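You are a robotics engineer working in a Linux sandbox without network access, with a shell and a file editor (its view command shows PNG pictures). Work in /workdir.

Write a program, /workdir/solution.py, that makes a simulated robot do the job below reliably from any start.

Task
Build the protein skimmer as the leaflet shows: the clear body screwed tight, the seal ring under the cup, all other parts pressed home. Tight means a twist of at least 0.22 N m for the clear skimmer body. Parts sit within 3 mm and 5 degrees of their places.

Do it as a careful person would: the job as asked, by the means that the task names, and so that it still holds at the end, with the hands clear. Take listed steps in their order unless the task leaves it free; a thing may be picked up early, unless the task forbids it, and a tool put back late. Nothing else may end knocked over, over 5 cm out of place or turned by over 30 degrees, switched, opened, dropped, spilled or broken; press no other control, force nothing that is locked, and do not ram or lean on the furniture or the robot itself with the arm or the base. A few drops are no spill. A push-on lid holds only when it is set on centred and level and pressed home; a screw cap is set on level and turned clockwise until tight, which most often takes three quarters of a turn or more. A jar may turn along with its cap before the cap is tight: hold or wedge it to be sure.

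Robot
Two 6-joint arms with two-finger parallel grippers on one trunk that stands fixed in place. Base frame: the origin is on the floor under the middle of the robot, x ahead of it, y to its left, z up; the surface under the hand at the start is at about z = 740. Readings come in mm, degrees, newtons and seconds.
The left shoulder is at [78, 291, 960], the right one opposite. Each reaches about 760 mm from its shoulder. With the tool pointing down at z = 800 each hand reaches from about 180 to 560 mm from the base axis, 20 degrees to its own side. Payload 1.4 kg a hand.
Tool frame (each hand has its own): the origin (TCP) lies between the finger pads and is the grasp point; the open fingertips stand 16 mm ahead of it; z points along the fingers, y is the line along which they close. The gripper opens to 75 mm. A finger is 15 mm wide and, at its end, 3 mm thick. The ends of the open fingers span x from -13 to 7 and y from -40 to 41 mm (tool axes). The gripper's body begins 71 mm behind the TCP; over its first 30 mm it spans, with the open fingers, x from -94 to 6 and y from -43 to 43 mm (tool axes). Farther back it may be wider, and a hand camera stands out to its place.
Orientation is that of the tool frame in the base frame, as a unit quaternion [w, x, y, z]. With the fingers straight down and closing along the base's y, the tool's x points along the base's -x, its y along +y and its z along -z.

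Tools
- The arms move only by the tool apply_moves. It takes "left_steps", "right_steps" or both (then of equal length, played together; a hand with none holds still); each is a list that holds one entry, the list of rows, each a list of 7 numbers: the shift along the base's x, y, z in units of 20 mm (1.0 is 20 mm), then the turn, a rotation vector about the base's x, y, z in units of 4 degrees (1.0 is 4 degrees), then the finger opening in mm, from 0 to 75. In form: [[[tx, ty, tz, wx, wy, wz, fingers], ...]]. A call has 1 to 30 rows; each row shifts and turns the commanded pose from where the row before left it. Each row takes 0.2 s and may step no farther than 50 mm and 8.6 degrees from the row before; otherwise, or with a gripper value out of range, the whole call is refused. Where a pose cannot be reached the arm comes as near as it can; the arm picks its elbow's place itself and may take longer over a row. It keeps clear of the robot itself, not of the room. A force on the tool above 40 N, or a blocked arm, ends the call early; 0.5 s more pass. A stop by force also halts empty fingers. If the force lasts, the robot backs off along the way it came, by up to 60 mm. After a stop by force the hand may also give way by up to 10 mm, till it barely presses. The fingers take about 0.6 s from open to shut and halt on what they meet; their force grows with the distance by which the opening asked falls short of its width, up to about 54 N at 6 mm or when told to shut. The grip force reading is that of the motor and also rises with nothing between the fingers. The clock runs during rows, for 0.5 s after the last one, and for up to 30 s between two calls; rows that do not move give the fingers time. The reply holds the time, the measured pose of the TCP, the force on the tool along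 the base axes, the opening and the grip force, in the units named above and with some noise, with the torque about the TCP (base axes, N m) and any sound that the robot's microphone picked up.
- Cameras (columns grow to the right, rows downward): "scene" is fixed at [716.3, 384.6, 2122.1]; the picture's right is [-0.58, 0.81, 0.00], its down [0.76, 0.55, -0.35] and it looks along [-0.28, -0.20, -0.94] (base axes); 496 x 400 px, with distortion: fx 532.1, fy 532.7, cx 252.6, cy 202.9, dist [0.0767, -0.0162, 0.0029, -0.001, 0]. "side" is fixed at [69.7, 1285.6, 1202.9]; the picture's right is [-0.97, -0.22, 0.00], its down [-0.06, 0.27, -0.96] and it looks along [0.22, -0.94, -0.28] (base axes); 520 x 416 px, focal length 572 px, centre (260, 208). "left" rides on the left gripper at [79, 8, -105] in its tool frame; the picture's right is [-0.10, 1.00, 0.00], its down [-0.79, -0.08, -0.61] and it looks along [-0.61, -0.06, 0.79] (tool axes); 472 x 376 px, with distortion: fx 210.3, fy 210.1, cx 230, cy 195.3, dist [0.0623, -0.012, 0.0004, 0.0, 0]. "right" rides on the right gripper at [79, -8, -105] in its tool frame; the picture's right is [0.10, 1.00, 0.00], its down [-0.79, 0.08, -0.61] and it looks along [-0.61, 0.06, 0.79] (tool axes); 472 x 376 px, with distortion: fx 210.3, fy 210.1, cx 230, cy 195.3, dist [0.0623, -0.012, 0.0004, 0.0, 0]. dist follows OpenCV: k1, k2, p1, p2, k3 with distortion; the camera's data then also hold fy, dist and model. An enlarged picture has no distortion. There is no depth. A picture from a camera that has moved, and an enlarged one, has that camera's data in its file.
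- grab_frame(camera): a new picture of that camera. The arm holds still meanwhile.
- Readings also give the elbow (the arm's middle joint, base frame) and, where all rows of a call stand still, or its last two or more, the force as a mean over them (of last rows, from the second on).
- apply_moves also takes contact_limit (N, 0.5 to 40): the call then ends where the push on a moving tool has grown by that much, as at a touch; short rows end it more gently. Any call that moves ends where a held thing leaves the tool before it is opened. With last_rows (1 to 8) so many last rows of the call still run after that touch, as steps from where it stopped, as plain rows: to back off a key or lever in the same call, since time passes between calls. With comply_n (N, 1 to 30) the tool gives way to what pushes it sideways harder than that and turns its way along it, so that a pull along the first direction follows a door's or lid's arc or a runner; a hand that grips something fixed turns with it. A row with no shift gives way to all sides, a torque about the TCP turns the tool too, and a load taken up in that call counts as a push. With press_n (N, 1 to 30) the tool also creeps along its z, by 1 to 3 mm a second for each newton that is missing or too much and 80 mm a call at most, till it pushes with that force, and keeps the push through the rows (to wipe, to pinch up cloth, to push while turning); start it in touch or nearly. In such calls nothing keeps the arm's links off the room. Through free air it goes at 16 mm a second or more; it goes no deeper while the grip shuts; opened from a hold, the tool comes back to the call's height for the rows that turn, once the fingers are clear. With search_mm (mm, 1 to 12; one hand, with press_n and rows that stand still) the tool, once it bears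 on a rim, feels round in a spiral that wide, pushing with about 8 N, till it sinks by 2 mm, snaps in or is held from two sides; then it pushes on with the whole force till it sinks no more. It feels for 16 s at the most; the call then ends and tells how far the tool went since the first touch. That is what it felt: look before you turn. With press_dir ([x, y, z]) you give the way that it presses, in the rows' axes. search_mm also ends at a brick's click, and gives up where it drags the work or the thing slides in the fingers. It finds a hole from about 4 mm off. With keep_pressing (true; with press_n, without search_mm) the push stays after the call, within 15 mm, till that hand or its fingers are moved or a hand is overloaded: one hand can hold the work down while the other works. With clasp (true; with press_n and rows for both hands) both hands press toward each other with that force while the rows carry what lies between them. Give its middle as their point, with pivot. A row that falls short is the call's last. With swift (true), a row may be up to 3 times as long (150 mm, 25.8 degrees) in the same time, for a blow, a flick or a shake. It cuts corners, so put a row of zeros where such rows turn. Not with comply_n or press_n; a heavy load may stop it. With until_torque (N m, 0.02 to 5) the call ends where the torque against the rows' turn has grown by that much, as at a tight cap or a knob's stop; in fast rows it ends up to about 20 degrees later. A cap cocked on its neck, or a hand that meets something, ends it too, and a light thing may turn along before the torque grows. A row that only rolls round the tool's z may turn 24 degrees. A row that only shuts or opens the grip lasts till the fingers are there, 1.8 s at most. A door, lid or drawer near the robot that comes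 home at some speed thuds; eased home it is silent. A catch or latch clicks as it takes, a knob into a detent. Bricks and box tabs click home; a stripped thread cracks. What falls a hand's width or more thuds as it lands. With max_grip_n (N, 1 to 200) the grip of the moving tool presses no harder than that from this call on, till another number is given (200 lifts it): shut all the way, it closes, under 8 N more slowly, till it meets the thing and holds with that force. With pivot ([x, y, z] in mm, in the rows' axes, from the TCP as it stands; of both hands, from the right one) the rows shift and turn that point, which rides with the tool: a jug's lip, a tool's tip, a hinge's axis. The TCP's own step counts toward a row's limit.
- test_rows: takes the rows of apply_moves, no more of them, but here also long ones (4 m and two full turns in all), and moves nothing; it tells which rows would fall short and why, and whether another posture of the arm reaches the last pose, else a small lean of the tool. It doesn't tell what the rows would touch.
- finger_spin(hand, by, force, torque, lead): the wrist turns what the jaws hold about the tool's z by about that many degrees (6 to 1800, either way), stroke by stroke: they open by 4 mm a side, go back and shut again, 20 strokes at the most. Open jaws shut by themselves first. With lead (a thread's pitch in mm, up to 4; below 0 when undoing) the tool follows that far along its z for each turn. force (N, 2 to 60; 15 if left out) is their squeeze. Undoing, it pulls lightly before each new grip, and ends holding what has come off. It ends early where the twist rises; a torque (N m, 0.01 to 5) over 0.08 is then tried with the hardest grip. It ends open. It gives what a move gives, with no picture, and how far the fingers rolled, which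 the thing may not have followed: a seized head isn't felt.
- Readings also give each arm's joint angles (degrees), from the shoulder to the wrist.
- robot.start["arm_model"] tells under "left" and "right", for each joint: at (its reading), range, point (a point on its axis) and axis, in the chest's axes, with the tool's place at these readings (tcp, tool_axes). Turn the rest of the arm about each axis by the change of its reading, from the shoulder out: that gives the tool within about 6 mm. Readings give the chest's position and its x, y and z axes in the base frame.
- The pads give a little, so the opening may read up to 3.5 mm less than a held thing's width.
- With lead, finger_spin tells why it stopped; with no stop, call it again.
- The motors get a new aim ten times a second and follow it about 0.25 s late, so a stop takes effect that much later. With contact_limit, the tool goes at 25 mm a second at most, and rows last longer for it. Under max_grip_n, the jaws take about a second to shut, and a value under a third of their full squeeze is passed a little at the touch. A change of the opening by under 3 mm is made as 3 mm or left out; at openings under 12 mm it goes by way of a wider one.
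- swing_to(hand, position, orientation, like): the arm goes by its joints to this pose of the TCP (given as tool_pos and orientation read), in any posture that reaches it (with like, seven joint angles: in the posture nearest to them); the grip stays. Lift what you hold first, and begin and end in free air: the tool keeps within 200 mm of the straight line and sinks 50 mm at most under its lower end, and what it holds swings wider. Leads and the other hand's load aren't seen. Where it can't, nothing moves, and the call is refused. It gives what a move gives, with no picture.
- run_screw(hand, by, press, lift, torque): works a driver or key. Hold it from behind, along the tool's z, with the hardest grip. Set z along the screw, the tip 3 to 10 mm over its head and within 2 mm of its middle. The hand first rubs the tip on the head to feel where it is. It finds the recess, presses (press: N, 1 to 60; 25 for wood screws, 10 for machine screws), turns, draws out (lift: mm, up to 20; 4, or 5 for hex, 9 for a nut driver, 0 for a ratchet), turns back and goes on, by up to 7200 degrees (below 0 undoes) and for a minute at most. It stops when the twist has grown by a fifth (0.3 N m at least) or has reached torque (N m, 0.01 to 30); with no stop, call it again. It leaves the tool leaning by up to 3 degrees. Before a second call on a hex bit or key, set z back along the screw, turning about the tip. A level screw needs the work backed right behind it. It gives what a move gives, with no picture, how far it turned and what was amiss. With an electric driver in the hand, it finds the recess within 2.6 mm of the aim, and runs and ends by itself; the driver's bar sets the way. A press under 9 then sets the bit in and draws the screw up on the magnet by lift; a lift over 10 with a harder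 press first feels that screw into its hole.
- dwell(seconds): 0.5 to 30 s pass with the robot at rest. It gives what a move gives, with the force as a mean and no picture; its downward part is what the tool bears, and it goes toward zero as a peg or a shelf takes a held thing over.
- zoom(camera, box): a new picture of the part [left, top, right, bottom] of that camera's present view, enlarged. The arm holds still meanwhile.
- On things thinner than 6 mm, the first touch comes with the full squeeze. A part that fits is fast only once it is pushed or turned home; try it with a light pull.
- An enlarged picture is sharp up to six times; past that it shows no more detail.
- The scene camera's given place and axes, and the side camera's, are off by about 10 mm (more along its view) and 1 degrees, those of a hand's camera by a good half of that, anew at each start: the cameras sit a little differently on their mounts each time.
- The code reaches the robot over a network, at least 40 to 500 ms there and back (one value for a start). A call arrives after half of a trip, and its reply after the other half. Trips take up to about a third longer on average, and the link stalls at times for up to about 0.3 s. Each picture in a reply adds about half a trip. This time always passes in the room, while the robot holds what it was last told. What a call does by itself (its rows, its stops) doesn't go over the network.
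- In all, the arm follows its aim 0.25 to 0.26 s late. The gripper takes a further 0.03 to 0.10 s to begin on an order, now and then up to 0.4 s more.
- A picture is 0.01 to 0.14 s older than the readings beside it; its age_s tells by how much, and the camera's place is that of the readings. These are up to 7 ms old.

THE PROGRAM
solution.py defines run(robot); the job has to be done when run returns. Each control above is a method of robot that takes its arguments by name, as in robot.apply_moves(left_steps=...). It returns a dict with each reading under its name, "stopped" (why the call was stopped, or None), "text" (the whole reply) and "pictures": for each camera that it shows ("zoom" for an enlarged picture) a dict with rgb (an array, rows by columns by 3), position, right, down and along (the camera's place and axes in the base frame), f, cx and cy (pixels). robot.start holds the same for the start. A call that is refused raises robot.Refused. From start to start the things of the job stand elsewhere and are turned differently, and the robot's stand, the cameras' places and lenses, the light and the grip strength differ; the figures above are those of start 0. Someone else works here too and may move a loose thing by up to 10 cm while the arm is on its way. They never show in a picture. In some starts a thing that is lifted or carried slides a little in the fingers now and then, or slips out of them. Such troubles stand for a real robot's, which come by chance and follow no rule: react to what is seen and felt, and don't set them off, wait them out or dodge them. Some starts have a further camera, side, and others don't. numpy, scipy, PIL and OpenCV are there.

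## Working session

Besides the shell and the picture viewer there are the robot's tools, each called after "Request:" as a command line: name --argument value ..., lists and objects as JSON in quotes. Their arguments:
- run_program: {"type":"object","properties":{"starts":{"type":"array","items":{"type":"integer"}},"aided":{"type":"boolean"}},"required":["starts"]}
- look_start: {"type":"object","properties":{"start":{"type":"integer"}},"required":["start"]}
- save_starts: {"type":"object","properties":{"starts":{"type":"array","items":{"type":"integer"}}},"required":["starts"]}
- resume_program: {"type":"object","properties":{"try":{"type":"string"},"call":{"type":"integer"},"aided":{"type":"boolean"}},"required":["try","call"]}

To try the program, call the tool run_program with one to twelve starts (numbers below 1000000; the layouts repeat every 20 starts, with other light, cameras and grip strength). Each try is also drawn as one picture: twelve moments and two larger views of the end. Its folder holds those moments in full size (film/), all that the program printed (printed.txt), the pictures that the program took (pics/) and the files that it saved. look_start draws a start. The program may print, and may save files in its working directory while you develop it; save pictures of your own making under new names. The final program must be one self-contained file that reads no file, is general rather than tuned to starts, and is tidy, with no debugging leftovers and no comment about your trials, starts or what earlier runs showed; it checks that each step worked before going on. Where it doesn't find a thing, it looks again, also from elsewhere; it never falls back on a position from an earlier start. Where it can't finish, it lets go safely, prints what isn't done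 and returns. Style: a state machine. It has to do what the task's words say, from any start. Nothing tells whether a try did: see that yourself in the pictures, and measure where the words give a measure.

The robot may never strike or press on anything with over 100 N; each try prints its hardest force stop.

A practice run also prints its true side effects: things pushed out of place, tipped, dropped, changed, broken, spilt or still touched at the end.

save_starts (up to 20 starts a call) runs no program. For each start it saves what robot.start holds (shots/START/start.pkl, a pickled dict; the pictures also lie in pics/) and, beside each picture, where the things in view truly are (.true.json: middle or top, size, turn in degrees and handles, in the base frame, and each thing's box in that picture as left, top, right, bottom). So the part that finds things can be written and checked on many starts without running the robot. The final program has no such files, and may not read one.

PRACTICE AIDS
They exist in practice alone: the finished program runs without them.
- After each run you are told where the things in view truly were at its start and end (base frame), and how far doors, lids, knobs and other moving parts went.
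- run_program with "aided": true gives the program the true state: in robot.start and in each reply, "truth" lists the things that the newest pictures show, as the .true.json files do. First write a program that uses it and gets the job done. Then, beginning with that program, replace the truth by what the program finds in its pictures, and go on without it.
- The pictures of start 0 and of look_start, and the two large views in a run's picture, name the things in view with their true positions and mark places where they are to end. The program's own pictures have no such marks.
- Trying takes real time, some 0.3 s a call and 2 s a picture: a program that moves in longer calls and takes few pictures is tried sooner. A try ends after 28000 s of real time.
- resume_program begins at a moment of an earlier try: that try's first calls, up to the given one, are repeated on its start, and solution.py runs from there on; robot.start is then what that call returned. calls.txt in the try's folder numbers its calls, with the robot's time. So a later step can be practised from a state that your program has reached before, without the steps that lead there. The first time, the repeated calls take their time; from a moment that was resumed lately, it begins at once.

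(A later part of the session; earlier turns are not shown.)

View /workdir/tmp/a.png

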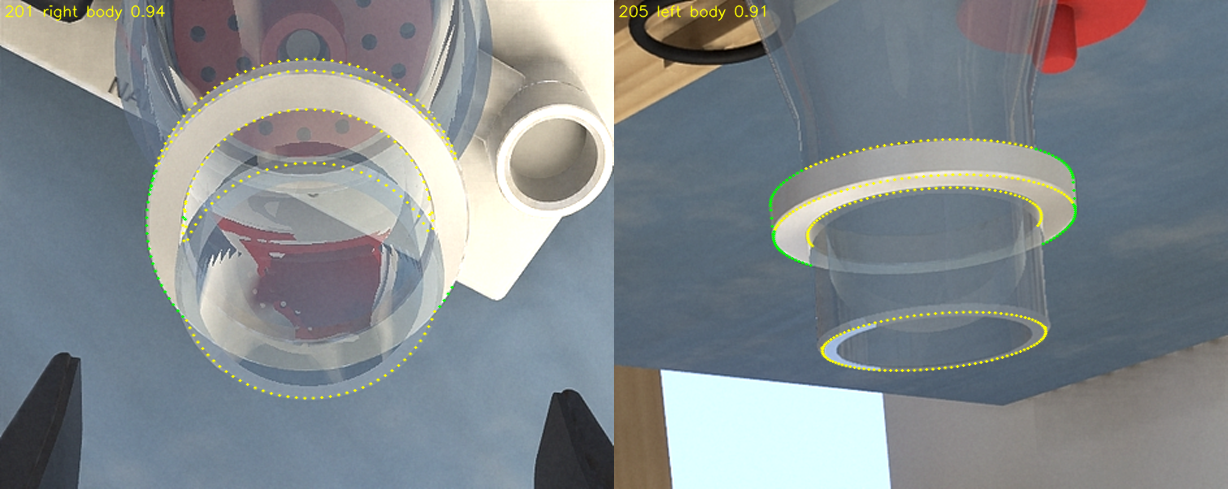

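```bash
cd /workdir && wc -l src/*.py && cat dev.sh build.sh && cat src/a_geom.py src/b_solids.py src/c_shapes.py
```

```text
   208 src/a_geom.py
   199 src/b_solids.py
   102 src/c_shapes.py
   215 src/d_vision.py
   160 src/e_search.py
   204 src/f_belief.py
   184 src/g_arm.py
   153 src/h_eyes.py
   300 src/i_plan.py
   358 src/j_job.py
   132 src/z_dev.py
  2215 total
#!/bin/bash
# usage: dev.sh 'python option lines' -> solution.py with the development wrapper
cd /workdir; python3 - "$1" <<'P'
import sys
open('tmp/z.py','w').write(open('src/z_dev.py').read().replace('#OPTIONS',sys.argv[1]))
P
./build.sh src/[a-y]_*.py tmp/z.py
#!/bin/bash
# usage: build.sh file... -> solution.py
cd /workdir; for f in "$@"; do cat $f; echo; echo; done | sed -e :a -e '/^\n*$/{$d;N;ba' -e '}' > solution.py; python3 -c "import ast;ast.parse(open('/workdir/solution.py').read())"
"""Builds the protein skimmer with two soft arms.

The parts are known by their shapes. Their outlines are fitted to the pictures, and one Kalman filter
turns these fits into the poses of the parts and the errors of the arms and cameras. A state machine
(see Assembly) picks each part, lines it up by sight, presses or screws it home and checks the result.
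"""
import collections
import copy
import functools
import heapq
import itertools
import math
from typing import NamedTuple, Optional

import cv2
import numpy as np
from scipy.spatial import ConvexHull
from scipy.spatial.distance import cdist
from scipy.spatial.transform import Rotation

# ------------------------------------------------------------------ geometry
# Lengths are in mm, angles in radians, poses are 4 x 4 matrices; most functions also take stacks of them.

DEG = math.pi / 180
TABLE = 740.0
EX, EY, EZ = np.eye(3)
LEVEL = np.array([1.0, 1.0, 0.0])


def vec(*values):
    return np.array(values, float)


def norm(v):
    return np.linalg.norm(v, axis=-1)


def unit(v):
    return v / np.maximum(norm(v), 1e-12)[..., None]


def cross(a, b):
    return np.stack([a[..., 1] * b[..., 2] - a[..., 2] * b[..., 1],
                     a[..., 2] * b[..., 0] - a[..., 0] * b[..., 2],
                     a[..., 0] * b[..., 1] - a[..., 1] * b[..., 0]], -1)


def wrap(angle):
    return (angle + math.pi) % (2 * math.pi) - math.pi


def heading(angle):
    return np.stack([np.cos(angle), np.sin(angle), 0 * angle], -1)


def azimuth(v):
    return np.arctan2(v[..., 1], v[..., 0])


def angle_between(a, b):
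    return np.arctan2(norm(cross(a, b)), (a * b).sum(-1))


def rot(turn):
    return cv2.Rodrigues(np.array(turn, float))[0]


def rotvec(R):
    return Rotation.from_matrix(R[..., :3, :3]).as_rotvec()


def turn_onto(a, b):
    """The shortest rotation that takes direction a to direction b."""
    across = cross(a, b)
    if norm(across) < 1e-9:
        across = cross(a, vec(0.6, 0.8, 0) if abs(a[2]) > 0.5 else EZ)
    return rot(unit(across) * angle_between(a, b))


def pose(p=(0, 0, 0), R=np.eye(3)):
    T = np.zeros(np.broadcast_shapes(np.shape(p)[:-1], R.shape[:-2]) + (4, 4))
    T[..., :3, :3], T[..., :3, 3], T[..., 3, 3] = R, p, 1
    return T


def spin(axis, angle):
    """The pose that is turned about the x, y or z axis (0, 1 or 2)."""
    T = np.zeros(np.shape(angle) + (4, 4)) + np.eye(4)
    i, j = (axis + 1) % 3, (axis + 2) % 3
    T[..., i, i] = T[..., j, j] = np.cos(angle)
    T[..., j, i], T[..., i, j] = np.sin(angle), -np.sin(angle)
    return T


def inv(T):
    R = np.swapaxes(T[..., :3, :3], -1, -2)
    return pose(-(R @ T[..., :3, 3:])[..., 0], R)


def at(T, points):
    """Where points that are given in the frame T lie."""
    points = np.asarray(points, float)
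    if points.ndim == 1:
        return T[..., :3, :3] @ points + T[..., :3, 3]
    return points @ np.swapaxes(T[..., :3, :3], -1, -2) + T[..., None, :3, 3]


def shifted(T, shift):
    return pose(T[..., :3, 3] + shift, T[..., :3, :3])


def turned(T, R, about):
    return pose(about - R @ about, R) @ T


def twisted(T, twist, about):
    """T turned about a point by the last three values, and shifted by the first three."""
    return shifted(turned(T, rot(twist[3:]), about), twist[:3])


def twist_between(A, B, about):
    """The twist about a point that takes pose A to pose B."""
    step = B @ inv(A)
    return np.r_[at(step, about) - about, rotvec(step)]


def moved_pivot(old, new):
    """The matrix that restates a twist about one point as a twist about another."""
    M = np.eye(6)
    M[:3, 3:] = cross(np.eye(3), new - old).T
    return M


def standing(x, y, z=TABLE, yaw=0.0):
    return pose((x, y, z)) @ spin(2, yaw)


def blend(A, B, s):
    return twisted(A, s * twist_between(A, B, A[:3, 3]), A[:3, 3])


def gap(A, B):
    """Distance and angle between two poses."""
    return norm(A[..., :3, 3] - B[..., :3, 3]), norm(rotvec(B @ inv(A)))


def tool_pose(p, facing, lean):
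    """A tool pose with level jaws, the fingers leaning from straight down toward `facing`."""
    return pose(p) @ spin(2, facing) @ spin(1, math.pi - lean)


# ------------------------------------------------------------------ kinematics
# Joints: shoulder yaw, three pitches, wrist yaw, roll.

SHOULDER = {"left": vec(60, 300, 960), "right": vec(60, -300, 960)}
SHOULDER_OUT, UPPER_ARM, FOREARM, WRIST_LINK = 20.0, 264.0, (245.0, 60.0), 74.0
WRIST_IN_TOOL = vec(-44, 0, -166.3)
JOINT_LOW = vec(-140, -88, 2, -88, -88, -118) * DEG
JOINT_HIGH = vec(140, 118, 175, 88, 88, 118) * DEG


def chain(side, q):
    """The tool's pose, a point on each joint's axis, and these axes."""
    q = np.moveaxis(q, -1, 0)
    turret = pose(SHOULDER[side]) @ spin(2, q[0])
    upper = turret @ pose((SHOULDER_OUT, 0, 0)) @ spin(1, q[1])
    fore = upper @ pose((0, 0, UPPER_ARM)) @ spin(1, q[2] - math.pi / 2)
    link = fore @ pose((FOREARM[0], 0, FOREARM[1])) @ spin(1, q[3] - math.pi / 2)
    wrist = link @ pose((0, 0, -WRIST_LINK)) @ spin(0, q[4])
    hand = wrist @ spin(2, -q[5]) @ spin(1, math.pi)
    frames = (turret, upper, fore, link, wrist, hand)
    points = np.stack([frame[..., :3, 3] for frame in frames], -2)
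    axes = np.stack([frame[..., :3, k] for frame, k in zip(frames, (2, 1, 1, 1, 0, 2))], -2)
    return hand @ pose(-WRIST_IN_TOOL), points, axes


def forward(side, q):
    return chain(side, q)[0]


def jacobian(side, q):
    """Shift (rows 0 to 2) and turn (rows 3 to 5) of the tool for each joint."""
    T, points, axes = chain(side, q)
    return np.vstack([cross(axes, T[:3, 3] - points).T, axes.T])


def joints(side, T):
    """Joint angles for a tool pose, without regard to their limits; the elbow is straight if it lies too far."""
    w = at(T, WRIST_IN_TOOL) - SHOULDER[side]
    yaw = azimuth(w)
    R = spin(2, -yaw) @ T
    swing = np.arcsin(np.clip(R[..., 1, 2], -1, 1))
    pitch = np.arctan2(-R[..., 0, 2], -R[..., 2, 2])
    R = spin(0, -swing) @ spin(1, -pitch) @ R
    out = norm(w[..., :2]) - SHOULDER_OUT + WRIST_LINK * np.sin(pitch)
    up = w[..., 2] + WRIST_LINK * np.cos(pitch)
    fore = math.hypot(*FOREARM)
    c = np.clip((out ** 2 + up ** 2 - UPPER_ARM ** 2 - fore ** 2) / (2 * UPPER_ARM * fore), -1, 1)
    bend = np.arccos(c)
    shoulder = np.arctan2(out, up) - np.arctan2(fore * np.sin(bend), UPPER_ARM + fore * c)
    elbow = bend + math.atan2(FOREARM[1], FOREARM[0])
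    return np.stack([yaw, shoulder, elbow, wrap(pitch + math.pi - shoulder - elbow), swing,
                     np.arctan2(R[..., 1, 0], -R[..., 0, 0])], -1)


def joint_room(q):
    """How far the nearest joint is from its limit, or the elbow from being stretched."""
    return np.minimum(np.minimum(q - JOINT_LOW, JOINT_HIGH - q).min(-1), (q[..., 2] - 26 * DEG) / 2)
# ------------------------------------------------------------------ solids
# A shape is a list of solids. A solid gives the edges that an eye sees on it, the hits of rays
# and the distance of points.

UNKNOWN, BLUE_TOP, WHITE, RED, BLACK, GREY, WOOD, BLUE, CLEAR, MILKY, FINGER = range(11)


def dashes(a, b, spacing):
    """Points strewn along the line from a to b, and its direction at each."""
    n = max(1, int(norm(b - a) / spacing))
    s = (np.arange(n)[:, None] + 0.5) / n
    return a + s * (b - a), np.tile(unit(b - a), (n, 1))


class Lathe:
    """A solid of revolution. Its profile of (radius, height) runs outward, up and back in."""

    def __init__(self, colour, profile, place=None, fitted=True):
        self.colour, self.fitted = colour, fitted
        self.place = np.eye(4) if place is None else place
        self.a = np.array(profile, float)
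        self.b = np.roll(self.a, -1, 0)
        step = unit(self.b - self.a)
        self.normals = np.c_[step[:, 1], -step[:, 0]]
        self.corners = self.a[((step * np.roll(step, 1, 0)).sum(1) < 0.85) & (self.a[:, 0] > 0)]
        low, high = self.a[:, 1].min(), self.a[:, 1].max()
        around = heading(np.arange(12) * 30 * DEG)
        self.points = np.vstack([around * r + EZ * z for r, z in self.a[ConvexHull(self.a).vertices]])
        self.middle = vec(0, 0, (low + high) / 2)
        self.bound = math.hypot(self.a[:, 0].max(), (high - low) / 2)

    def edges(self, eye, spacing):
        found = []
        for r, z in self.corners:
            t = np.linspace(0, 2 * math.pi, max(12, int(2 * math.pi * r / spacing)), endpoint=False)
            found.append((np.c_[r * np.cos(t), r * np.sin(t), 0 * t + z],
                          np.c_[-np.sin(t), np.cos(t), 0 * t]))
        for a, b, n in zip(self.a, self.b, self.normals):
            if n[0] < 0.3 or b[1] - a[1] < 2:
                continue
            c = (a[0] + n[1] / n[0] * (a[1] - eye[2])) / max(math.hypot(eye[0], eye[1]), 1e-6)
            for sign in (-1, 1) if abs(c) < 1 else ():
                out = heading(azimuth(eye) + sign * math.acos(c))
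                found.append(dashes(out * a[0] + EZ * a[1], out * b[0] + EZ * b[1], spacing))
        return found

    def hits(self, eye, rays):
        (r0, z0), (r1, z1) = self.a.T, self.b.T
        flat = np.abs(z1 - z0) < 1e-6
        slope = (r1 - r0) / np.where(flat, 1, z1 - z0)
        r_eye = r0 + slope * (eye[2] - z0)
        dx, dy, dz = rays.T[:, :, None]
        qa = dx * dx + dy * dy - (slope * dz) ** 2
        qb = eye[0] * dx + eye[1] * dy - r_eye * slope * dz
        square = qb * qb - qa * (eye[0] ** 2 + eye[1] ** 2 - r_eye ** 2)
        with np.errstate(all="ignore"):
            t = np.where(flat, (z0 - eye[2]) / dz, (-qb - np.sign(self.normals[:, 0]) * np.sqrt(square)) / qa)
            x, y, z = eye[0] + t * dx, eye[1] + t * dy, eye[2] + t * dz
            r = np.hypot(x, y)
            inside = np.where(flat, (r - r0) * (r - r1) <= 0, (z - z0) * (z - z1) <= 0)
        t = np.where(inside & (t > 0), t, np.inf)
        face = t.argmin(1)
        t = t.min(1)
        out = unit((eye + np.where(np.isfinite(t), t, 0)[:, None] * rays) * vec(1, 1, 0))
        return t, out * self.normals[face, :1] + EZ * self.normals[face, 1:]

    def distance(self, points):
        p = np.c_[norm(points[:, :2]), points[:, 2]][:, None]
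        real = self.a[:, 0] + self.b[:, 0] > 0
        a, step = self.a[real], (self.b - self.a)[real]
        s = np.clip(((p - a) * step).sum(2) / (step ** 2).sum(1), 0, 1)
        rise = (p[..., 1] - a[:, 1]) / np.where(step[:, 1] == 0, 1e-9, step[:, 1])
        crossings = ((rise >= 0) & (rise < 1) & (p[..., 0] < a[:, 0] + rise * step[:, 0])).sum(1)
        return norm(p - a - s[..., None] * step).min(1) * np.where(crossings % 2, -1, 1)


class Block:
    """The convex hull of some points. A rounded one shows its outline only."""

    def __init__(self, colour, points, rounded=False, fitted=True):
        self.colour, self.rounded, self.fitted = colour, rounded, fitted
        self.place = np.eye(4)
        self.points = np.array(points, float)
        hull = ConvexHull(self.points)
        self.planes = hull.equations
        self.faces = np.unique(self.planes.round(4), axis=0)
        if rounded:
            self.faces = self.faces[np.abs(self.faces[:, :3]).max(1) > 0.9999]
        self.seams = [(np.delete(hull.simplices[f], k), f, g)
                      for f, around in enumerate(hull.neighbors) for k, g in enumerate(around)
                      if f < g and self.planes[f, :3] @ self.planes[g, :3] < 0.9999]
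        self.middle = self.points.mean(0)
        self.bound = np.linalg.norm(self.points - self.middle, axis=1).max()

    def edges(self, eye, spacing):
        front = self.planes @ np.r_[eye, 1] > 0
        found = []
        for ends, f, g in self.seams:
            a, b = self.points[ends]
            crease = front[f] and not self.rounded and self.planes[f, :3] @ self.planes[g, :3] < 0.85
            if (front[f] != front[g] or crease) and norm(b - a) > 2.5:
                found.append(dashes(a, b, spacing))
        return found

    def hits(self, eye, rays):
        rate = rays @ self.planes[:, :3].T
        with np.errstate(all="ignore"):
            t = -(self.planes @ np.r_[eye, 1]) / rate
        entering = np.where(rate < 0, t, -np.inf)
        enter, leave = entering.max(1), np.where(rate > 0, t, np.inf).min(1)
        return np.where((enter < leave) & (enter > 0), enter, np.inf), self.planes[entering.argmax(1), :3]

    def distance(self, points):
        return (points @ self.faces[:, :3].T + self.faces[:, 3]).max(1)


class Balls:
    """Spheres that stand for an arm."""
    colour, fitted, place = FINGER, False, np.eye(4)

    def __init__(self, centres, radii):
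        self.centres, self.radii = centres, radii
        self.middle = centres.mean(0)
        self.bound = (norm(centres - self.middle) + radii).max()

    def hits(self, eye, rays):
        to = self.centres - eye
        along = rays @ to.T
        square = along ** 2 - (to ** 2).sum(1) + self.radii ** 2
        t = np.where((square > 0) & (along > 0), along - np.sqrt(np.abs(square)), np.inf)
        return t.min(1), -rays

    def distance(self, points):
        return (cdist(points, self.centres) - self.radii).min(1)


def box(colour, low, high, rounding=0.0, fitted=True):
    low, high = np.array(low, float), np.array(high, float)
    signs = np.array([(x, y, z) for x in (-1, 1) for y in (-1, 1) for z in (-1, 1)])
    core = (low + high) / 2 + signs * ((high - low) / 2 - rounding)
    if not rounding:
        return Block(colour, core, fitted=fitted)
    bulge = np.vstack([np.eye(3), (1 - np.eye(3)) / math.sqrt(2)]) * rounding
    return Block(colour, np.vstack([core + signs * b for b in bulge]), rounded=True, fitted=fitted)


class Thing:
    """A shape at a pose."""

    def __init__(self, shape, T):
        self.shape, self.T = shape, T

    @property
    def origin(self):
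        return self.T[:3, 3]

    @property
    def axis(self):
        return self.T[:3, 2]

    def corners(self):
        """Points, in its own frame, between which all of it lies."""
        return np.vstack([at(solid.place, solid.points) for solid in self.shape])


def cast(things, eye, rays, through=()):
    """Distance, colour and upward part of the normal where each ray first meets something."""
    with np.errstate(all="ignore"):
        far = np.where(rays[:, 2] < -0.05, (TABLE - 0.5 - eye[2]) / rays[:, 2], np.inf)
        x, y, _ = (eye + rays * far[:, None]).T
        colour = np.where((np.abs(x - 600) < 320) & (np.abs(y) < 560), BLUE_TOP, UNKNOWN)
    up = np.ones(len(rays))
    far = far + 30
    for thing in things:
        for solid in thing.shape:
            if solid.colour in through:
                continue
            T = thing.T @ solid.place
            to = at(T, solid.middle) - eye
            near = np.flatnonzero(to @ to - (rays @ to) ** 2 < solid.bound ** 2)
            if len(near):
                t, normal = solid.hits(at(inv(T), eye), rays[near] @ T[:3, :3])
                first = t < far[near]
                near = near[first]
                far[near], colour[near], up[near] = t[first], solid.colour, normal[first] @ T[2, :3]
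    return far, colour, up


def clearance(centres, radii, things, most=60.0):
    """For stacks of spheres, the least gap between any of a stack and the things; at most `most`."""
    flat, radii = centres.reshape(-1, 3), np.broadcast_to(radii, centres.shape[:-1]).ravel()
    gaps = np.full(len(flat), most)
    for thing in things:
        local = at(inv(thing.T), flat)
        for solid in thing.shape:
            near = np.flatnonzero(norm(local - at(solid.place, solid.middle)) < solid.bound + radii + gaps)
            if len(near):
                gaps[near] = np.minimum(gaps[near], solid.distance(at(inv(solid.place), local[near])) - radii[near])
    return gaps.reshape(centres.shape[:-1]).min(-1)
# ------------------------------------------------------------------ the parts
# Each round part has its origin in the middle of the end that goes down, and z along its axis.

PUMP_X, DRAIN_X = -66.0, 68.1
RING_X, TUBE_X = -30.0, 52.0

SHAPES = {
    "base": [
        box(WHITE, (-92, -50, 0), (92, 50, 10), 2.4),
        Lathe(WHITE, [(0, 10), (39.2, 10), (39.2, 31.5), (33.6, 31.5), (33.6, 41.7), (32.3, 43), (29.9, 43),
                      (29.9, 32), (10, 32), (10, 45.8), (5, 45.8), (5, 58.6), (3.6, 60), (0, 60)]),
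        Lathe(WHITE, [(0, 10), (14, 10), (14, 42), (11.5, 42), (10.2, 40.6), (10.2, 26), (0, 26)],
              pose((DRAIN_X, 0, 0))),
        Lathe(WHITE, [(0, 34), (10, 34), (10, 55), (0, 55)], pose((0, 0, 21)) @ spin(1, 90 * DEG), fitted=False),
        box(BLACK, (-90, -24.9, 9.8), (-42.3, 24.9, 47.9), 4.4),
        Lathe(GREY, [(0, 48), (9, 48), (9, 66), (5.7, 66), (4.5, 64.7), (4.5, 49), (0, 49)], pose((PUMP_X, 0, 0)))],
    "holder": [
        box(WOOD, (-75, -38, 0), (75, 38, 10)),
        box(WOOD, (-63, 9, 10), (3, 14.5, 19), fitted=False),
        box(WOOD, (-63, -14.5, 10), (3, -9, 19), fitted=False),
        Lathe(WOOD, [(5.3, 10), (11.7, 10), (11.7, 28), (5.3, 28)], pose((TUBE_X, 0, 0)))],
    "leaflet": [
        Block(WHITE, [(x, y, z) for x in (-210, 210) for y, z in ((-96.3, 0), (-96.3, 2), (52, 266), (54, 265))]),
        box(WHITE, (-210, -94, 0), (210, 97.5, 2))],
    "plate": [Lathe(RED, [(5.3, 0), (27, 0), (28, 1.2), (28, 4), (9, 4), (9, 20), (5.3, 20)])],
    "body": [
        Lathe(WHITE, [(34.3, 0), (39, 0), (39, 12.7), (34.3, 12.7)]),
        Lathe(WHITE, [(19, 112), (24.5, 112), (24.5, 117), (19, 117)]),
        Lathe(CLEAR, [(0, 12.7), (37.3, 12.7), (37.3, 42), (19.1, 100), (18.3, 112), (18.3, 135), (0, 135)])],
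    "ring": [Lathe(BLACK, [(22 + 2.1 * math.sin(a), 2 - 2.1 * math.cos(a))
                           for a in np.arange(22.5, 360, 45) * DEG])],
    "cup": [
        Lathe(RED, [(18.6, 0), (24.1, 0), (24.1, 14.5), (18.6, 14.5)]),
        Lathe(MILKY, [(0, 14.5), (29.5, 14.5), (29.5, 61.6), (26.45, 61.6), (26.45, 17.5), (0, 17.5)])],
    "lid": [Lathe(RED, [(0, 0), (25.6, 0), (25.6, 6.6), (29.5, 6.6), (29.5, 9.3), (6.5, 9.3), (6.5, 26), (0, 26)])],
    "pipe": [Lathe(GREY, [(7.5, 0), (10, 0), (10, 115), (7.5, 115)])],
    "knob": [Lathe(RED, [(10.3, 0.6), (14, 0.6), (14, 25.3), (12.5, 26.8), (0, 26.8), (0, 16), (10.3, 16)])],
    "tube": [Lathe(BLUE, [(2, 0), (3.9, 0), (3.9, 100), (2, 100)])],
    "muffler": [
        Lathe(WHITE, [(4.3, 14), (4.3, 1.2), (5.5, 0), (11.5, 0), (13, 1.5), (13, 38.1), (0, 38.1), (0, 14)]),
        Lathe(BLACK, [(0, 38.1), (13, 38.1), (13, 40.6), (11.6, 42), (0, 42)])],
}

# The slants of the axis, in degrees from upright, at which a thing can rest on the table; the usual one first.
RESTS = {"base": (0,), "holder": (0,), "leaflet": (0,), "plate": (0, 140, 180), "body": (99.7, 0), "ring": (0,),
         "cup": (0, 95, 180), "lid": (0, 144, 180), "pipe": (0, 90), "knob": (0, 90, 180), "tube": (90,),
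         "muffler": (90, 0, 180)}
ROUND = [name for name, shape in SHAPES.items() if all(isinstance(solid, Lathe) for solid in shape)]


def profile(name):
    return np.vstack([solid.a for solid in SHAPES[name]])


def middle(name):
    return EZ * (profile(name)[:, 1].max() / 2 if name in ROUND else 20.0)


def resting(name, slant, yaw=0.0, spot=(0.0, 0.0)):
    """The pose of a thing that rests on the table with its middle over a spot."""
    T = spin(2, yaw) @ spin(1, slant * DEG)
    lowest = (profile(name) @ vec(-abs(T[2, 0]), T[2, 2])).min() if slant else 0.0
    return shifted(T, vec(*spot, TABLE - lowest) - at(T, middle(name)) * LEVEL)


def finger_shape(opening):
    shape = [box(FINGER, (-94, -48, -101), (6, 48, -66), fitted=False)]
    for sign in (1, -1):
        tip, knee, root, rail = ([(x, sign * (opening / 2 + y), z) for x in xs for y in ys] for z, xs, ys in (
            (16, (-5.2, 6.7), (-0.4, 2.3)), (-9, (-26.5, 6.3), (0.05, 7)),
            (-50, (-66.5, 6.5), (3.5, 23.8)), (-68, (-100, 6.5), (3.5, 24.5))))
        shape += [Block(FINGER, tip + knee, rounded=True), Block(FINGER, knee + root, rounded=True),
                  Block(FINGER, root + rail, fitted=False)]
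    return shape


@functools.cache
def hand_balls(opening):
    """Spheres (x, y, z, radius) in the tool's frame that fill the fingers, the gripper and the camera."""
    balls = [(x, y, -83, 17) for x in (-88, -62, -36, -10) for y in (-30, 0, 30)]
    balls += [(-44, 0, z, 32) for z in (-115, -145, -175, -190)]
    balls += [(x, 0, -127, 13) for x in (0, 22, 44, 66)] + [(88, 0, -122, 27)]
    for z, flare, thick in ((14.6, -6.4, 2.8), (8, -12, 4), (0, -19, 5.3), (-9, -26.5, 7), (-19, -36, 11),
                            (-32, -49, 16.5), (-47, -64, 23), (-62, -92, 25)):
        r = thick / 2
        across = np.linspace(flare + r, 6.6 - r, 2 + int((6.6 - flare - thick) / max(7.0, thick)))
        balls += [(x, sign * (opening / 2 + r), z, r) for x in across for sign in (1, -1)]
    return np.array(balls)


@functools.cache
def skin(name):
    """Small spheres strewn over the edges of a part's hull."""
    points = Thing(SHAPES[name], None).corners()
    ends = points[ConvexHull(points).simplices]
    strewn = np.vstack([ends + s * (np.roll(ends, 1, 1) - ends) for s in np.arange(0, 1, 0.1)]).reshape(-1, 3)
    strewn = strewn[np.unique(np.round(strewn / 11), axis=0, return_index=True)[1]]
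    return np.c_[strewn, np.full(len(strewn), 2.0)]


TRUNK = Thing([box(BLACK, (-80, -445, 800), (165, 445, 866), fitted=False),
               box(BLACK, (-80, -50, 866), (30, 50, 1900), fitted=False)], np.eye(4))
```

```bash
cd /workdir && cat src/j_job.py src/z_dev.py
```

```text
# ------------------------------------------------------------------ the job

SEARCH_ORDER = ("leaflet", "base", "holder", "ring", "tube", "body", "muffler", "lid", "plate", "knob", "cup", "pipe")
IN_HOLDER = {"ring": (RING_X, 0, 19), "tube": (TUBE_X, 0, 10)}
LOOKOUTS = ((290, 250, -15, 0), (350, 130, -85, 10), (340, 330, 35, 5), (330, 200, -20, 25))  # x, y, facing, lean
PUSHES = (10, 17, 24, 31, 31)  # N
SCREW_PUSH, TIGHTEN_PUSH = 10.0, 18.0  # N; they keep the base from turning along
TIGHT = 0.42  # N m as read, which includes some friction of the wrist


class Assembly:
    """The state machine. Each state is a method that returns the next one."""

    def __init__(self, robot):
        self.robot = robot
        belief = Belief()
        self.parts = {name: Part(belief, name) for name in SHAPES}
        self.arms = {side: Arm(robot, belief, side) for side in SHOULDER}
        self.eyes = Eyes(robot, belief, self.parts, self.arms)
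        self.planner = Planner(self.parts, self.arms)
        self.done, self.troubles = [], collections.Counter()
        self.calibrated = self.sited = False
        self.part = self.arm = self.helper = self.move = None

    def run(self, state=None):
        state = state or self.survey
        while state:
            try:
                state = state()
            except (Trouble, self.robot.Refused) as trouble:
                print(f"{state.__name__}: {trouble}")
                state = None

    # ---- helpers

    def go(self, arm, T):
        arm.travel(self.planner.route(arm, arm.linkage.solve(T)))

    def park(self, arm):
        goal = joints(arm.side, tool_pose((150, 520 * arm.sign, 1020), -15 * DEG * arm.sign, 22 * DEG))
        if np.abs(arm.q - goal).max() > 5 * DEG:
            arm.travel(self.planner.route(arm, goal))

    def seat(self, height=None):
        """The pose of the part on the axis of its seat: at home, or at a height."""
        seat = SEATS[self.part.name]
        return self.parts[seat.onto].T @ pose((seat.x, 0, seat.home if height is None else height))

    def misfit(self):
        """How far the part is beside the axis of its seat, how far above home, and how far tilted in degrees."""
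        local = inv(self.seat()) @ self.part.T
        return norm(local[:2, 3]), local[2, 3], angle_between(local[:3, 2], EZ) / DEG

    def aligned(self, goal):
        """The part's pose at a goal; a round part keeps its spin."""
        part = self.part
        return pose(goal[:3, 3], turn_onto(part.axis, goal[:3, 2]) @ part.T[:3, :3]) if part.name in ROUND else goal

    def tool_for(self, goal):
        return self.aligned(goal) @ inv(self.part.local)

    def on_axis(self):
        """The pose on the axis of the seat that is nearest to the part."""
        return self.aligned(self.seat(SEATS[self.part.name].home + self.misfit()[1]))

    def watch(self, camera, part):
        """Makes sure that a thing is where it is thought to be."""
        if self.eyes.look(camera, [part])[part.name] == MISSING:
            raise Trouble(f"the {part.name} is not where it was")

    def allow_slide(self, shift, turn):
        """The held part may have slid between the pads."""
        T = self.arm.T
        self.part.loosen((shift, 0.1, shift), (0.2 * DEG, turn, 0.2 * DEG), T[:3, :3], at(T, PINCH))

    def check_load(self):
        """Finds out how the part lies in the fingers."""
        for shift, turn in ((1, 2 * DEG), (5, 12 * DEG)):
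            self.allow_slide(shift, turn)
            if self.eyes.look(self.arm.side, [self.arm.fingers, self.part])[self.part.name] != MISSING:
                return
        raise Trouble(f"the {self.part.name} does not show in the fingers")

    def measure(self, closely):
        """Looks at the part and its seat with both hands' cameras."""
        seat = SEATS[self.part.name]
        onto = self.parts[seat.onto]
        rim = heading(np.arange(8) * 45 * DEG) * seat.radius
        points = np.vstack([at(self.seat(seat.mouth - 8), rim), at(self.part.T, rim + 8 * EZ), at(self.part.T, rim)])
        if not closely:
            points = np.vstack([at(thing.T, thing.corners()) for thing in (onto, self.part)])
        things = [self.parts["base"]] * (seat.onto != "base") + [onto, self.part]
        return [self.eyes.look(arm.side, things, points, 8.0) for arm in (self.arm, self.helper) if arm]

    def take_hold(self):
        """Shuts the fingers on the part, which centres it between them."""
        arm, part = self.arm, self.part
        grasp = GRASPS[part.name]
        arm.grip(grasp.shut)
        if not -5 < arm.width - grasp.width < 2.5:
            raise Trouble(f"the fingers have missed the {part.name}")
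        arm.held, arm.held_width = part, arm.width
        part.hand_over(arm.linkage)
        part.loosen((1, 3, 0.5), 2 * DEG, arm.T[:3, :3], at(arm.T, PINCH))
        pinched = at(part.T, EZ * at(inv(part.local), PINCH)[2])
        jaws = arm.T[:3, 1]
        centred = turned(part.T, turn_onto(part.axis, unit(part.axis - jaws * (jaws @ part.axis))), pinched)
        part.pin(shifted(centred, jaws * (jaws @ (arm.T[:3, 3] - pinched))), pinched, (50, 0.4, 50),
                 (0.7 * DEG, 1, 0.7 * DEG), arm.T[:3, :3], arm.linkage)

    def let_go(self, parent):
        self.arm.held = None
        self.part.hand_over(parent)
        self.arm.grip(jaw_opening(self.part.name))

    def draw_back(self):
        self.arm.glide(backed(self.arm.T, BACK_OFF), step=6.0)

    def bear(self, start, end):
        """Changes the push on the part, along the axis of its seat, from one force to another."""
        goal = self.on_axis()
        forces = np.linspace(start, end, 2 + int(abs(end - start) / 3))[1:]
        self.arm.trace([self.tool_for(goal)] * len(forces), -forces[:, None] * goal[:3, 2], goal[:3, 3])

    # ---- states

    def survey(self):
        """With the arms out of the way: makes sure of the known things, and searches for the others."""
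        for arm in self.arms.values():
            self.park(arm)
        search = Search(self.eyes.overview("scene"))
        for name in SEARCH_ORDER:
            part, holder = self.parts[name], self.parts["holder"]
            if name in IN_HOLDER and holder.known and not self.calibrated:
                part.put(holder.T @ pose(IN_HOLDER[name]), holder)
                part.loosen((1.5, 1.5, 0.2), DEG)
                part.found = True
            if not part.known or self.eyes.look("scene", [part])[name] == MISSING:
                self.eyes.discover(search, "scene", part)
        self.planner.near_edge = search.near_edge()
        return self.choose if self.calibrated else self.calibrate

    def calibrate(self):
        """Each hand looks at its fingers, and at the table from a few postures."""
        for arm in self.arms.values():
            tips = at(arm.T, [(x, y, z) for x, z in ((7, 16), (-40, -25)) for y in (-45, 45)])
            for _ in range(2):
                self.eyes.look(arm.side, [arm.fingers], tips)
            lost = True
            for x, y, facing, lean in LOOKOUTS:
                self.go(arm, tool_pose((x, y * arm.sign, 1000), facing * DEG * arm.sign, lean * DEG))
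                lost = not self.eyes.glance(arm.side, lost) and lost
            if lost:
                raise Trouble(f"the {arm.side} hand's camera finds nothing")
            self.park(arm)
        self.calibrated = True
        return self.choose

    def choose(self):
        """Decides what to move next, with which arm, and where to."""
        todo = [name for name in SEATS if name not in self.done]
        if not todo:
            return self.finish
        self.move = None if self.sited else self.planner.base_move(todo)
        self.sited = True
        self.part = self.parts["base" if self.move else todo[0]]
        self.move = self.move or self.planner.next_move(self.part.name)
        self.arm, self.helper = self.arms[self.move.side], None
        return self.reach

    def reach(self):
        """Brings the open fingers around the part, looking at it on the way."""
        arm, part, hold = self.arm, self.part, self.move.hold
        self.park(self.planner.other(arm))
        arm.opening = jaw_opening(part.name)
        high = shifted(backed(part.T @ hold, BACK_OFF), 40 * EZ)
        if joint_room(arm.linkage.solve(high)) > 3 * DEG:
            self.go(arm, high)
            self.eyes.glance(arm.side)
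            self.watch(arm.side, part)
        self.go(arm, backed(part.T @ hold, BACK_OFF))
        self.watch(arm.side, part)
        goal = backed(part.T @ hold, 26)
        arm.settle(goal, at(goal, PINCH), goal[:3, 2], (2, 3), tries=2)
        self.watch(arm.side, part)
        arm.glide(backed(part.T @ hold, 4), step=3.0)
        return self.close_in

    def close_in(self):
        """Puts the pads right where they are to pinch."""
        arm, part = self.arm, self.part
        for _ in range(3):
            goal = part.T @ self.move.hold
            arm.settle(goal, at(goal, PINCH), goal[:3, 2], (1.3, 1.2))
            self.watch(arm.side, part)
            if (arm.miss(part.T @ self.move.hold, at(goal, PINCH), goal[:3, 2]) < (2.0, 1.8)).all():
                break
        return self.grasp

    def grasp(self):
        """Takes the part and lifts it."""
        self.take_hold()
        self.arm.glide(shifted(self.arm.T, 40 * EZ), step=5.0)
        self.check_load()
        return self.line_up if self.move.goal is None else self.set_down

    def set_down(self):
        """Stands or lays the part on the table."""
        arm, part, goal = self.arm, self.part, self.move.goal
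        self.go(arm, shifted(self.planner.placing(arm, goal, 40.0)[1], 35 * EZ))
        self.check_load()
        self.eyes.glance(arm.side)
        tool = self.tool_for(goal)
        arm.settle(shifted(tool, 10 * EZ), at(goal, middle(part.name)), -EZ, (2, 2))
        arm.glide(shifted(tool, -2 * EZ), step=2.0)
        self.let_go(None)
        self.draw_back()
        part.loosen(2, 3 * DEG, pivot=part.middle)
        part.pin(part.rest_pose(), part.middle, (50, 50, 0.2), (0.2 * DEG, 0.2 * DEG, 1))
        if part.slant > 45:
            part.jostle(8, 6 * DEG)
            self.eyes.look("scene", [part])
        self.watch(arm.side, part)
        return self.choose

    def line_up(self):
        """Brings the part just over its seat, guided by both hands' cameras."""
        arm, part, seat = self.arm, self.part, SEATS[self.part.name]
        rise = seat.clear - seat.home + HOVER
        tool = self.planner.placing(arm, self.seat(seat.home + seat.drop), rise)[1]
        self.go(arm, shifted(tool, rise * EZ))
        self.check_load()
        self.watch(arm.side, self.parts["base"])
        self.post_helper(tool, rise)
        self.measure(False)
        for height, tolerance in [(seat.clear + 4, 2.0)] * (seat.clear > seat.mouth) + [(seat.mouth + 4, 0.8)]:
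            for _ in range(4):
                goal = self.seat(height)
                arm.settle(self.tool_for(goal), goal[:3, 3], -goal[:3, 2], (tolerance, 2.5))
                self.measure(True)
                goal = self.seat(height)
                if arm.miss(self.tool_for(goal), goal[:3, 3], goal[:3, 2])[0] < 1.3 * tolerance:
                    break
        return {"body": self.set_on, "ring": self.slip_on}.get(part.name, self.press)

    def post_helper(self, tool, rise):
        """The other hand takes up a place from which it sees the joint from the side."""
        helper, seat = self.planner.other(self.arm), SEATS[self.part.name]
        mouth = self.seat(seat.mouth)
        marks = at(mouth, heading(np.arange(8) * 45 * DEG) * (seat.radius + 6) + 2 * EZ)
        postures = self.arm.linkage.solve(np.array([tool, shifted(tool, rise * EZ), backed(tool, BACK_OFF)]))
        helper.opening, self.helper = 75.0, None
        for q in self.planner.lookout(helper, mouth[:3, 3], marks, postures):
            try:
                route = self.planner.route(helper, q)
            except Trouble:
                continue
            helper.travel(route)
            self.eyes.glance(helper.side)
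            self.helper = helper
            return

    def press(self):
        """Pushes the part home."""
        arm = self.arm
        arm.heard = ""
        arm.glide(self.tool_for(self.seat()), step=1.5)
        force = 0
        for more in PUSHES:
            if "snap" in arm.heard:
                break
            self.bear(force, more)
            force = more
        self.bear(force, 0)
        return self.release

    def slip_on(self):
        """Lowers the ring over the neck."""
        self.arm.glide(self.tool_for(self.seat(SEATS["ring"].home + SEATS["ring"].drop)), step=1.0)
        self.measure(True)
        return self.release

    def set_on(self):
        """Lowers the body on to its thread."""
        self.arm.glide(self.tool_for(self.seat(SEATS["body"].home + 4)), step=1.5)
        self.measure(True)
        self.park(self.planner.other(self.arm))
        self.helper = None
        return self.screw

    def screw(self):
        """One clockwise stroke, which ends early where the body resists."""
        arm, seat = self.arm, self.on_axis()
        tools = self.planner.sweep(arm, self.tool_for(seat), seat, -3 * DEG)
        self.bear(0, SCREW_PUSH)
        for first in range(0, len(tools), 30):
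            if not arm.trace(tools[first:first + 30], -SCREW_PUSH * seat[:3, 2], seat[:3, 3], until_torque=0.1):
                arm.pin_command()
                return self.tighten
            if arm.torque @ seat[:3, 2] > 0.25:
                self.bear(SCREW_PUSH, 0)
                return self.tighten
        self.bear(SCREW_PUSH, 0)
        return self.regrip

    def tighten(self):
        """Turns on in small steps, reading the twist after each."""
        arm, seat = self.arm, self.on_axis()
        tools = self.planner.sweep(arm, self.tool_for(seat), seat, -2 * DEG)[1:14]
        self.bear(0, TIGHTEN_PUSH)
        twists = [0.0]
        for tool in tools:
            arm.trace([tool], -TIGHTEN_PUSH * seat[:3, 2], seat[:3, 3])
            twists.append(arm.torque @ seat[:3, 2])
            if twists[-1] > TIGHT or len(twists) > 5 and max(twists) < 0.17:
                break
        self.bear(TIGHTEN_PUSH, 0)
        if twists[-1] > TIGHT:
            return self.release
        return self.screw if len(tools) > 10 and max(twists) < 0.17 else self.regrip

    def regrip(self):
        """The open fingers go back round the body for the next stroke."""
        arm, part, base = self.arm, self.part, self.parts["base"]

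        def straight_over():
            spun = azimuth((inv(part.T) @ arm.T)[:3, 0]) + math.pi
            return part.T @ axial_hold(spun, GRASPS["body"].heights[0], 0.0, 0.0)

        self.let_go(base)
        part.loosen(3, 2 * DEG)
        part.pin(self.on_axis(), part.origin, (0.2, 0.2, 9), (0.2 * DEG, 0.2 * DEG, 9), other=base)
        base.jostle(1.5, 3 * DEG)
        arm.trace(self.planner.sweep(arm, shifted(straight_over(), 3 * EZ), part.T, 7 * DEG))
        self.measure(False)
        goal = straight_over()
        arm.settle(goal, at(goal, PINCH), goal[:3, 2], (1.2, 1.5))
        self.take_hold()
        return self.screw

    def release(self):
        """Lets go of the part and checks where it sits."""
        part = self.part
        self.let_go(self.parts[SEATS[part.name].onto])
        self.draw_back()
        part.loosen((1, 1, 3), 2 * DEG)
        self.measure(False)
        self.measure(True)
        self.done.append(part.name)
        return self.choose

    def finish(self):
        for arm in self.arms.values():
            self.park(arm)


def run(robot):
    Assembly(robot).run()
# ---- development wrapper (not in the final program)
import pickle, time, io, os, traceback
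np.set_printoptions(precision=2, suppress=True, linewidth=200, legacy="1.25")
RESUME = None
STOP_AT = None
#OPTIONS
LOG = {"calls": [], "sights": [], "states": []}
COUNT = [0]
TRUTH = {}
NAMES={'skimmer base':'base','black seal ring':'ring','red bubble plate':'plate','clear skimmer body':'body','collection cup':'cup','red cup lid':'lid','grey drain pipe':'pipe','red level knob':'knob','blue air tube':'tube','white air muffler':'muffler','skimmer parts holder':'holder'}
_print = print
def print(*a, **k):
    def f(x):
        if isinstance(x, (float, np.floating)): return "%.2f" % x
        if isinstance(x, tuple): return "(" + ", ".join(str(f(y)) for y in x) + ")"
        return x
    with open("trace.txt", "a") as out: _print("[%d]" % COUNT[0], *map(f, a), file=out)
    if a and isinstance(a[0], str) and (":" in a[0] or a[0].startswith("Not")): _print("[%d]" % COUNT[0], *map(f, a))

class Recorder:
    def __init__(self, robot):
        self._robot, self.start, self.Refused = robot, robot.start, robot.Refused
    def __getattr__(self, name):
        if name.startswith("_"): raise AttributeError(name)
        def call(**kw):
            reply = getattr(self._robot, name)(**kw)
            COUNT[0] += 1
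            slim = {k: v for k, v in reply.items() if k != "pictures"}
            slim["pictures"] = {c: {k: v for k, v in p.items() if k != "rgb"} for c, p in reply.get("pictures", {}).items()}
            LOG["calls"].append((COUNT[0], name, kw, slim))
            for t in reply.get("truth") or []:
                if t["name"] in NAMES: TRUTH[NAMES[t["name"]]] = t
            if name not in ("zoom", "grab_frame"):
                side = kw.get("hand") or ("left" if "left_steps" in kw else "right")
                rows = kw.get(side + "_steps", [[]])[0]
                extra = {k: v for k, v in reply.items() if "sound" in k or "heard" in k}
                print("   ~", name[:5], side[0], len(rows), "t%.0f" % reply["time_s"], np.array(reply[side + "_tool_pos"]), "F", np.array(reply[side + "_ft_force"]),
                      "M", np.array(reply[side + "_ft_torque"]), "w", reply[side + "_width"], reply[side + "_grasp_force"], (reply["stopped"] or "")[:70], extra or "", [l for l in reply["text"].split("\n") if "out of reach" in l or "felt" in l] or "")
            return reply
        return call

class _P(pickle.Pickler):
    def persistent_id(self, o):
        if isinstance(o, type) and globals().get(o.__name__) is o and o.__module__ == Assembly.__module__: return ("class", o.__name__)
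        if isinstance(o, Recorder): return ("robot", 0)
        if isinstance(o, np.ndarray) and o.ndim == 3 and o.size > 100000: return ("none", 0)
        if isinstance(o, list):
            for n, s in SHAPES.items():
                if o is s: return ("shape", n)
def _load(data, robot):
    class U(pickle.Unpickler):
        def persistent_load(self, i):
            return {"class": lambda: globals()[i[1]], "robot": lambda: robot, "none": lambda: None, "shape": lambda: SHAPES[i[1]]}[i[0]]()
    return U(io.BytesIO(data)).load()

_fits = []
_Fit_init = Fit.__init__
def _fit(self, *a, **k):
    _Fit_init(self, *a, **k); _fits.append(self)
Fit.__init__ = _fit
_sight = Eyes.sight
def _logged_sight(self, view, camera, part, *a, **k):
    del _fits[:]
    C, T0 = camera.T.copy(), part.T.copy()
    world = [(p.name, p.T.copy(), 0) for p in self.parts.values() if p.known and p is not part] + [("fingers", m.fingers.T.copy(), m.width) for m in self.arms.values() if m.fingers is not part]
    result = _sight(self, view, camera, part, *a, **k)
    best = max(_fits, key=lambda f: f.support - f.surprise / 200) if _fits else None
    group = bool(a and a[0] or k.get("group"))
    if best is not None:
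        LOG["sights"].append(dict(call=COUNT[0], world=world, cam=camera.name, part=part.name, group=group, result=result, C=C, T0=T0, T=best.T, width=self.arms[camera.name].width if camera.name in self.arms else 0,
                                  support=best.support, surprise=best.surprise, count=best.count))
        _seen.append("%s%s%s %.2f/%.0f/%d/%.1f" % ("*" if group else "", part.name, "" if result == SEEN else "!" + result, best.support, best.surprise, best.count, norm(best.twist[:3])))
    else: _seen.append(part.name + "-")
    return result
_seen = []
Eyes.sight = _logged_sight
def _wrap_look(name):
    inner = getattr(Eyes, name)
    def outer(self, cam, *a, **k):
        del _seen[:]
        r = inner(self, cam, *a, **k)
        print("   o", name, cam, "; ".join(_seen))
        return r
    setattr(Eyes, name, outer)
for _n in ("look", "glance"): _wrap_look(_n)

JOB = [None]
_follow = Arm.follow_up
def _follow_up(self, reply, options):
    try: return _follow(self, reply, options)
    finally:
        job = JOB[0]
        if job and job.part and job.part.name in SEATS and self is job.arm and job.misfit()[0] < 8 and job.misfit()[1] < 30: print("        misfit", job.misfit())
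Arm.follow_up = _follow_up
class _Stop(BaseException): pass
def _wrap_state(name):
    inner = getattr(Assembly, name)
    @functools.wraps(inner)
    def outer(self, *a):
        JOB[0] = self
        buf = io.BytesIO(); _P(buf).dump(self)
        part = self.part.name if self.part else ""
        LOG["states"].append((COUNT[0], name, part, buf.getvalue()))
        if TRUTH and part in TRUTH and name not in ("reach", "close_in"):
            t, b = TRUTH[part], TRUTH.get("base", {})
            print("   truth", t["centre"], t["tilt"], t["yaw"], t["foot_top_z"], "base", b.get("centre"), b.get("yaw"), b.get("tilt"))
        print("==", name, part, self.arm.side if self.arm else "", "wall %.0f cpu %.0f" % (time.time() - T0[0], time.process_time()), self.misfit() if part in SEATS else "")
        if STOP_AT and STOP_AT(self, name, part): raise _Stop
        return inner(self, *a)
    setattr(Assembly, name, outer)
for _n in "survey calibrate choose reach close_in grasp set_down line_up press screw set_on regrip tighten slip_on release check recover inspect finish give_up put_by explore feel".split():
    if hasattr(Assembly, _n): _wrap_state(_n)
T0 = [time.time()]

def run(robot):
    robot = Recorder(robot)
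    try:
        if RESUME:
            log = pickle.load(open("/workdir/runs/%s/log.pkl" % RESUME[0], "rb"))
            call, state, _, data = [s for s in log["states"] if s[0] == RESUME[1] and (len(RESUME) < 3 or s[1] == RESUME[2])][0]
            COUNT[0] = call
            job = _load(data, robot)
            job.run(getattr(job, state))
        else:
            Assembly(robot).run()
    except _Stop:
        pass
    except Exception:
        _print(traceback.format_exc())
    finally:
        pickle.dump(LOG, open("log.pkl", "wb"))
        _print("wall %.0f cpu %.0f calls %d" % (time.time() - T0[0], time.process_time(), COUNT[0]))
```

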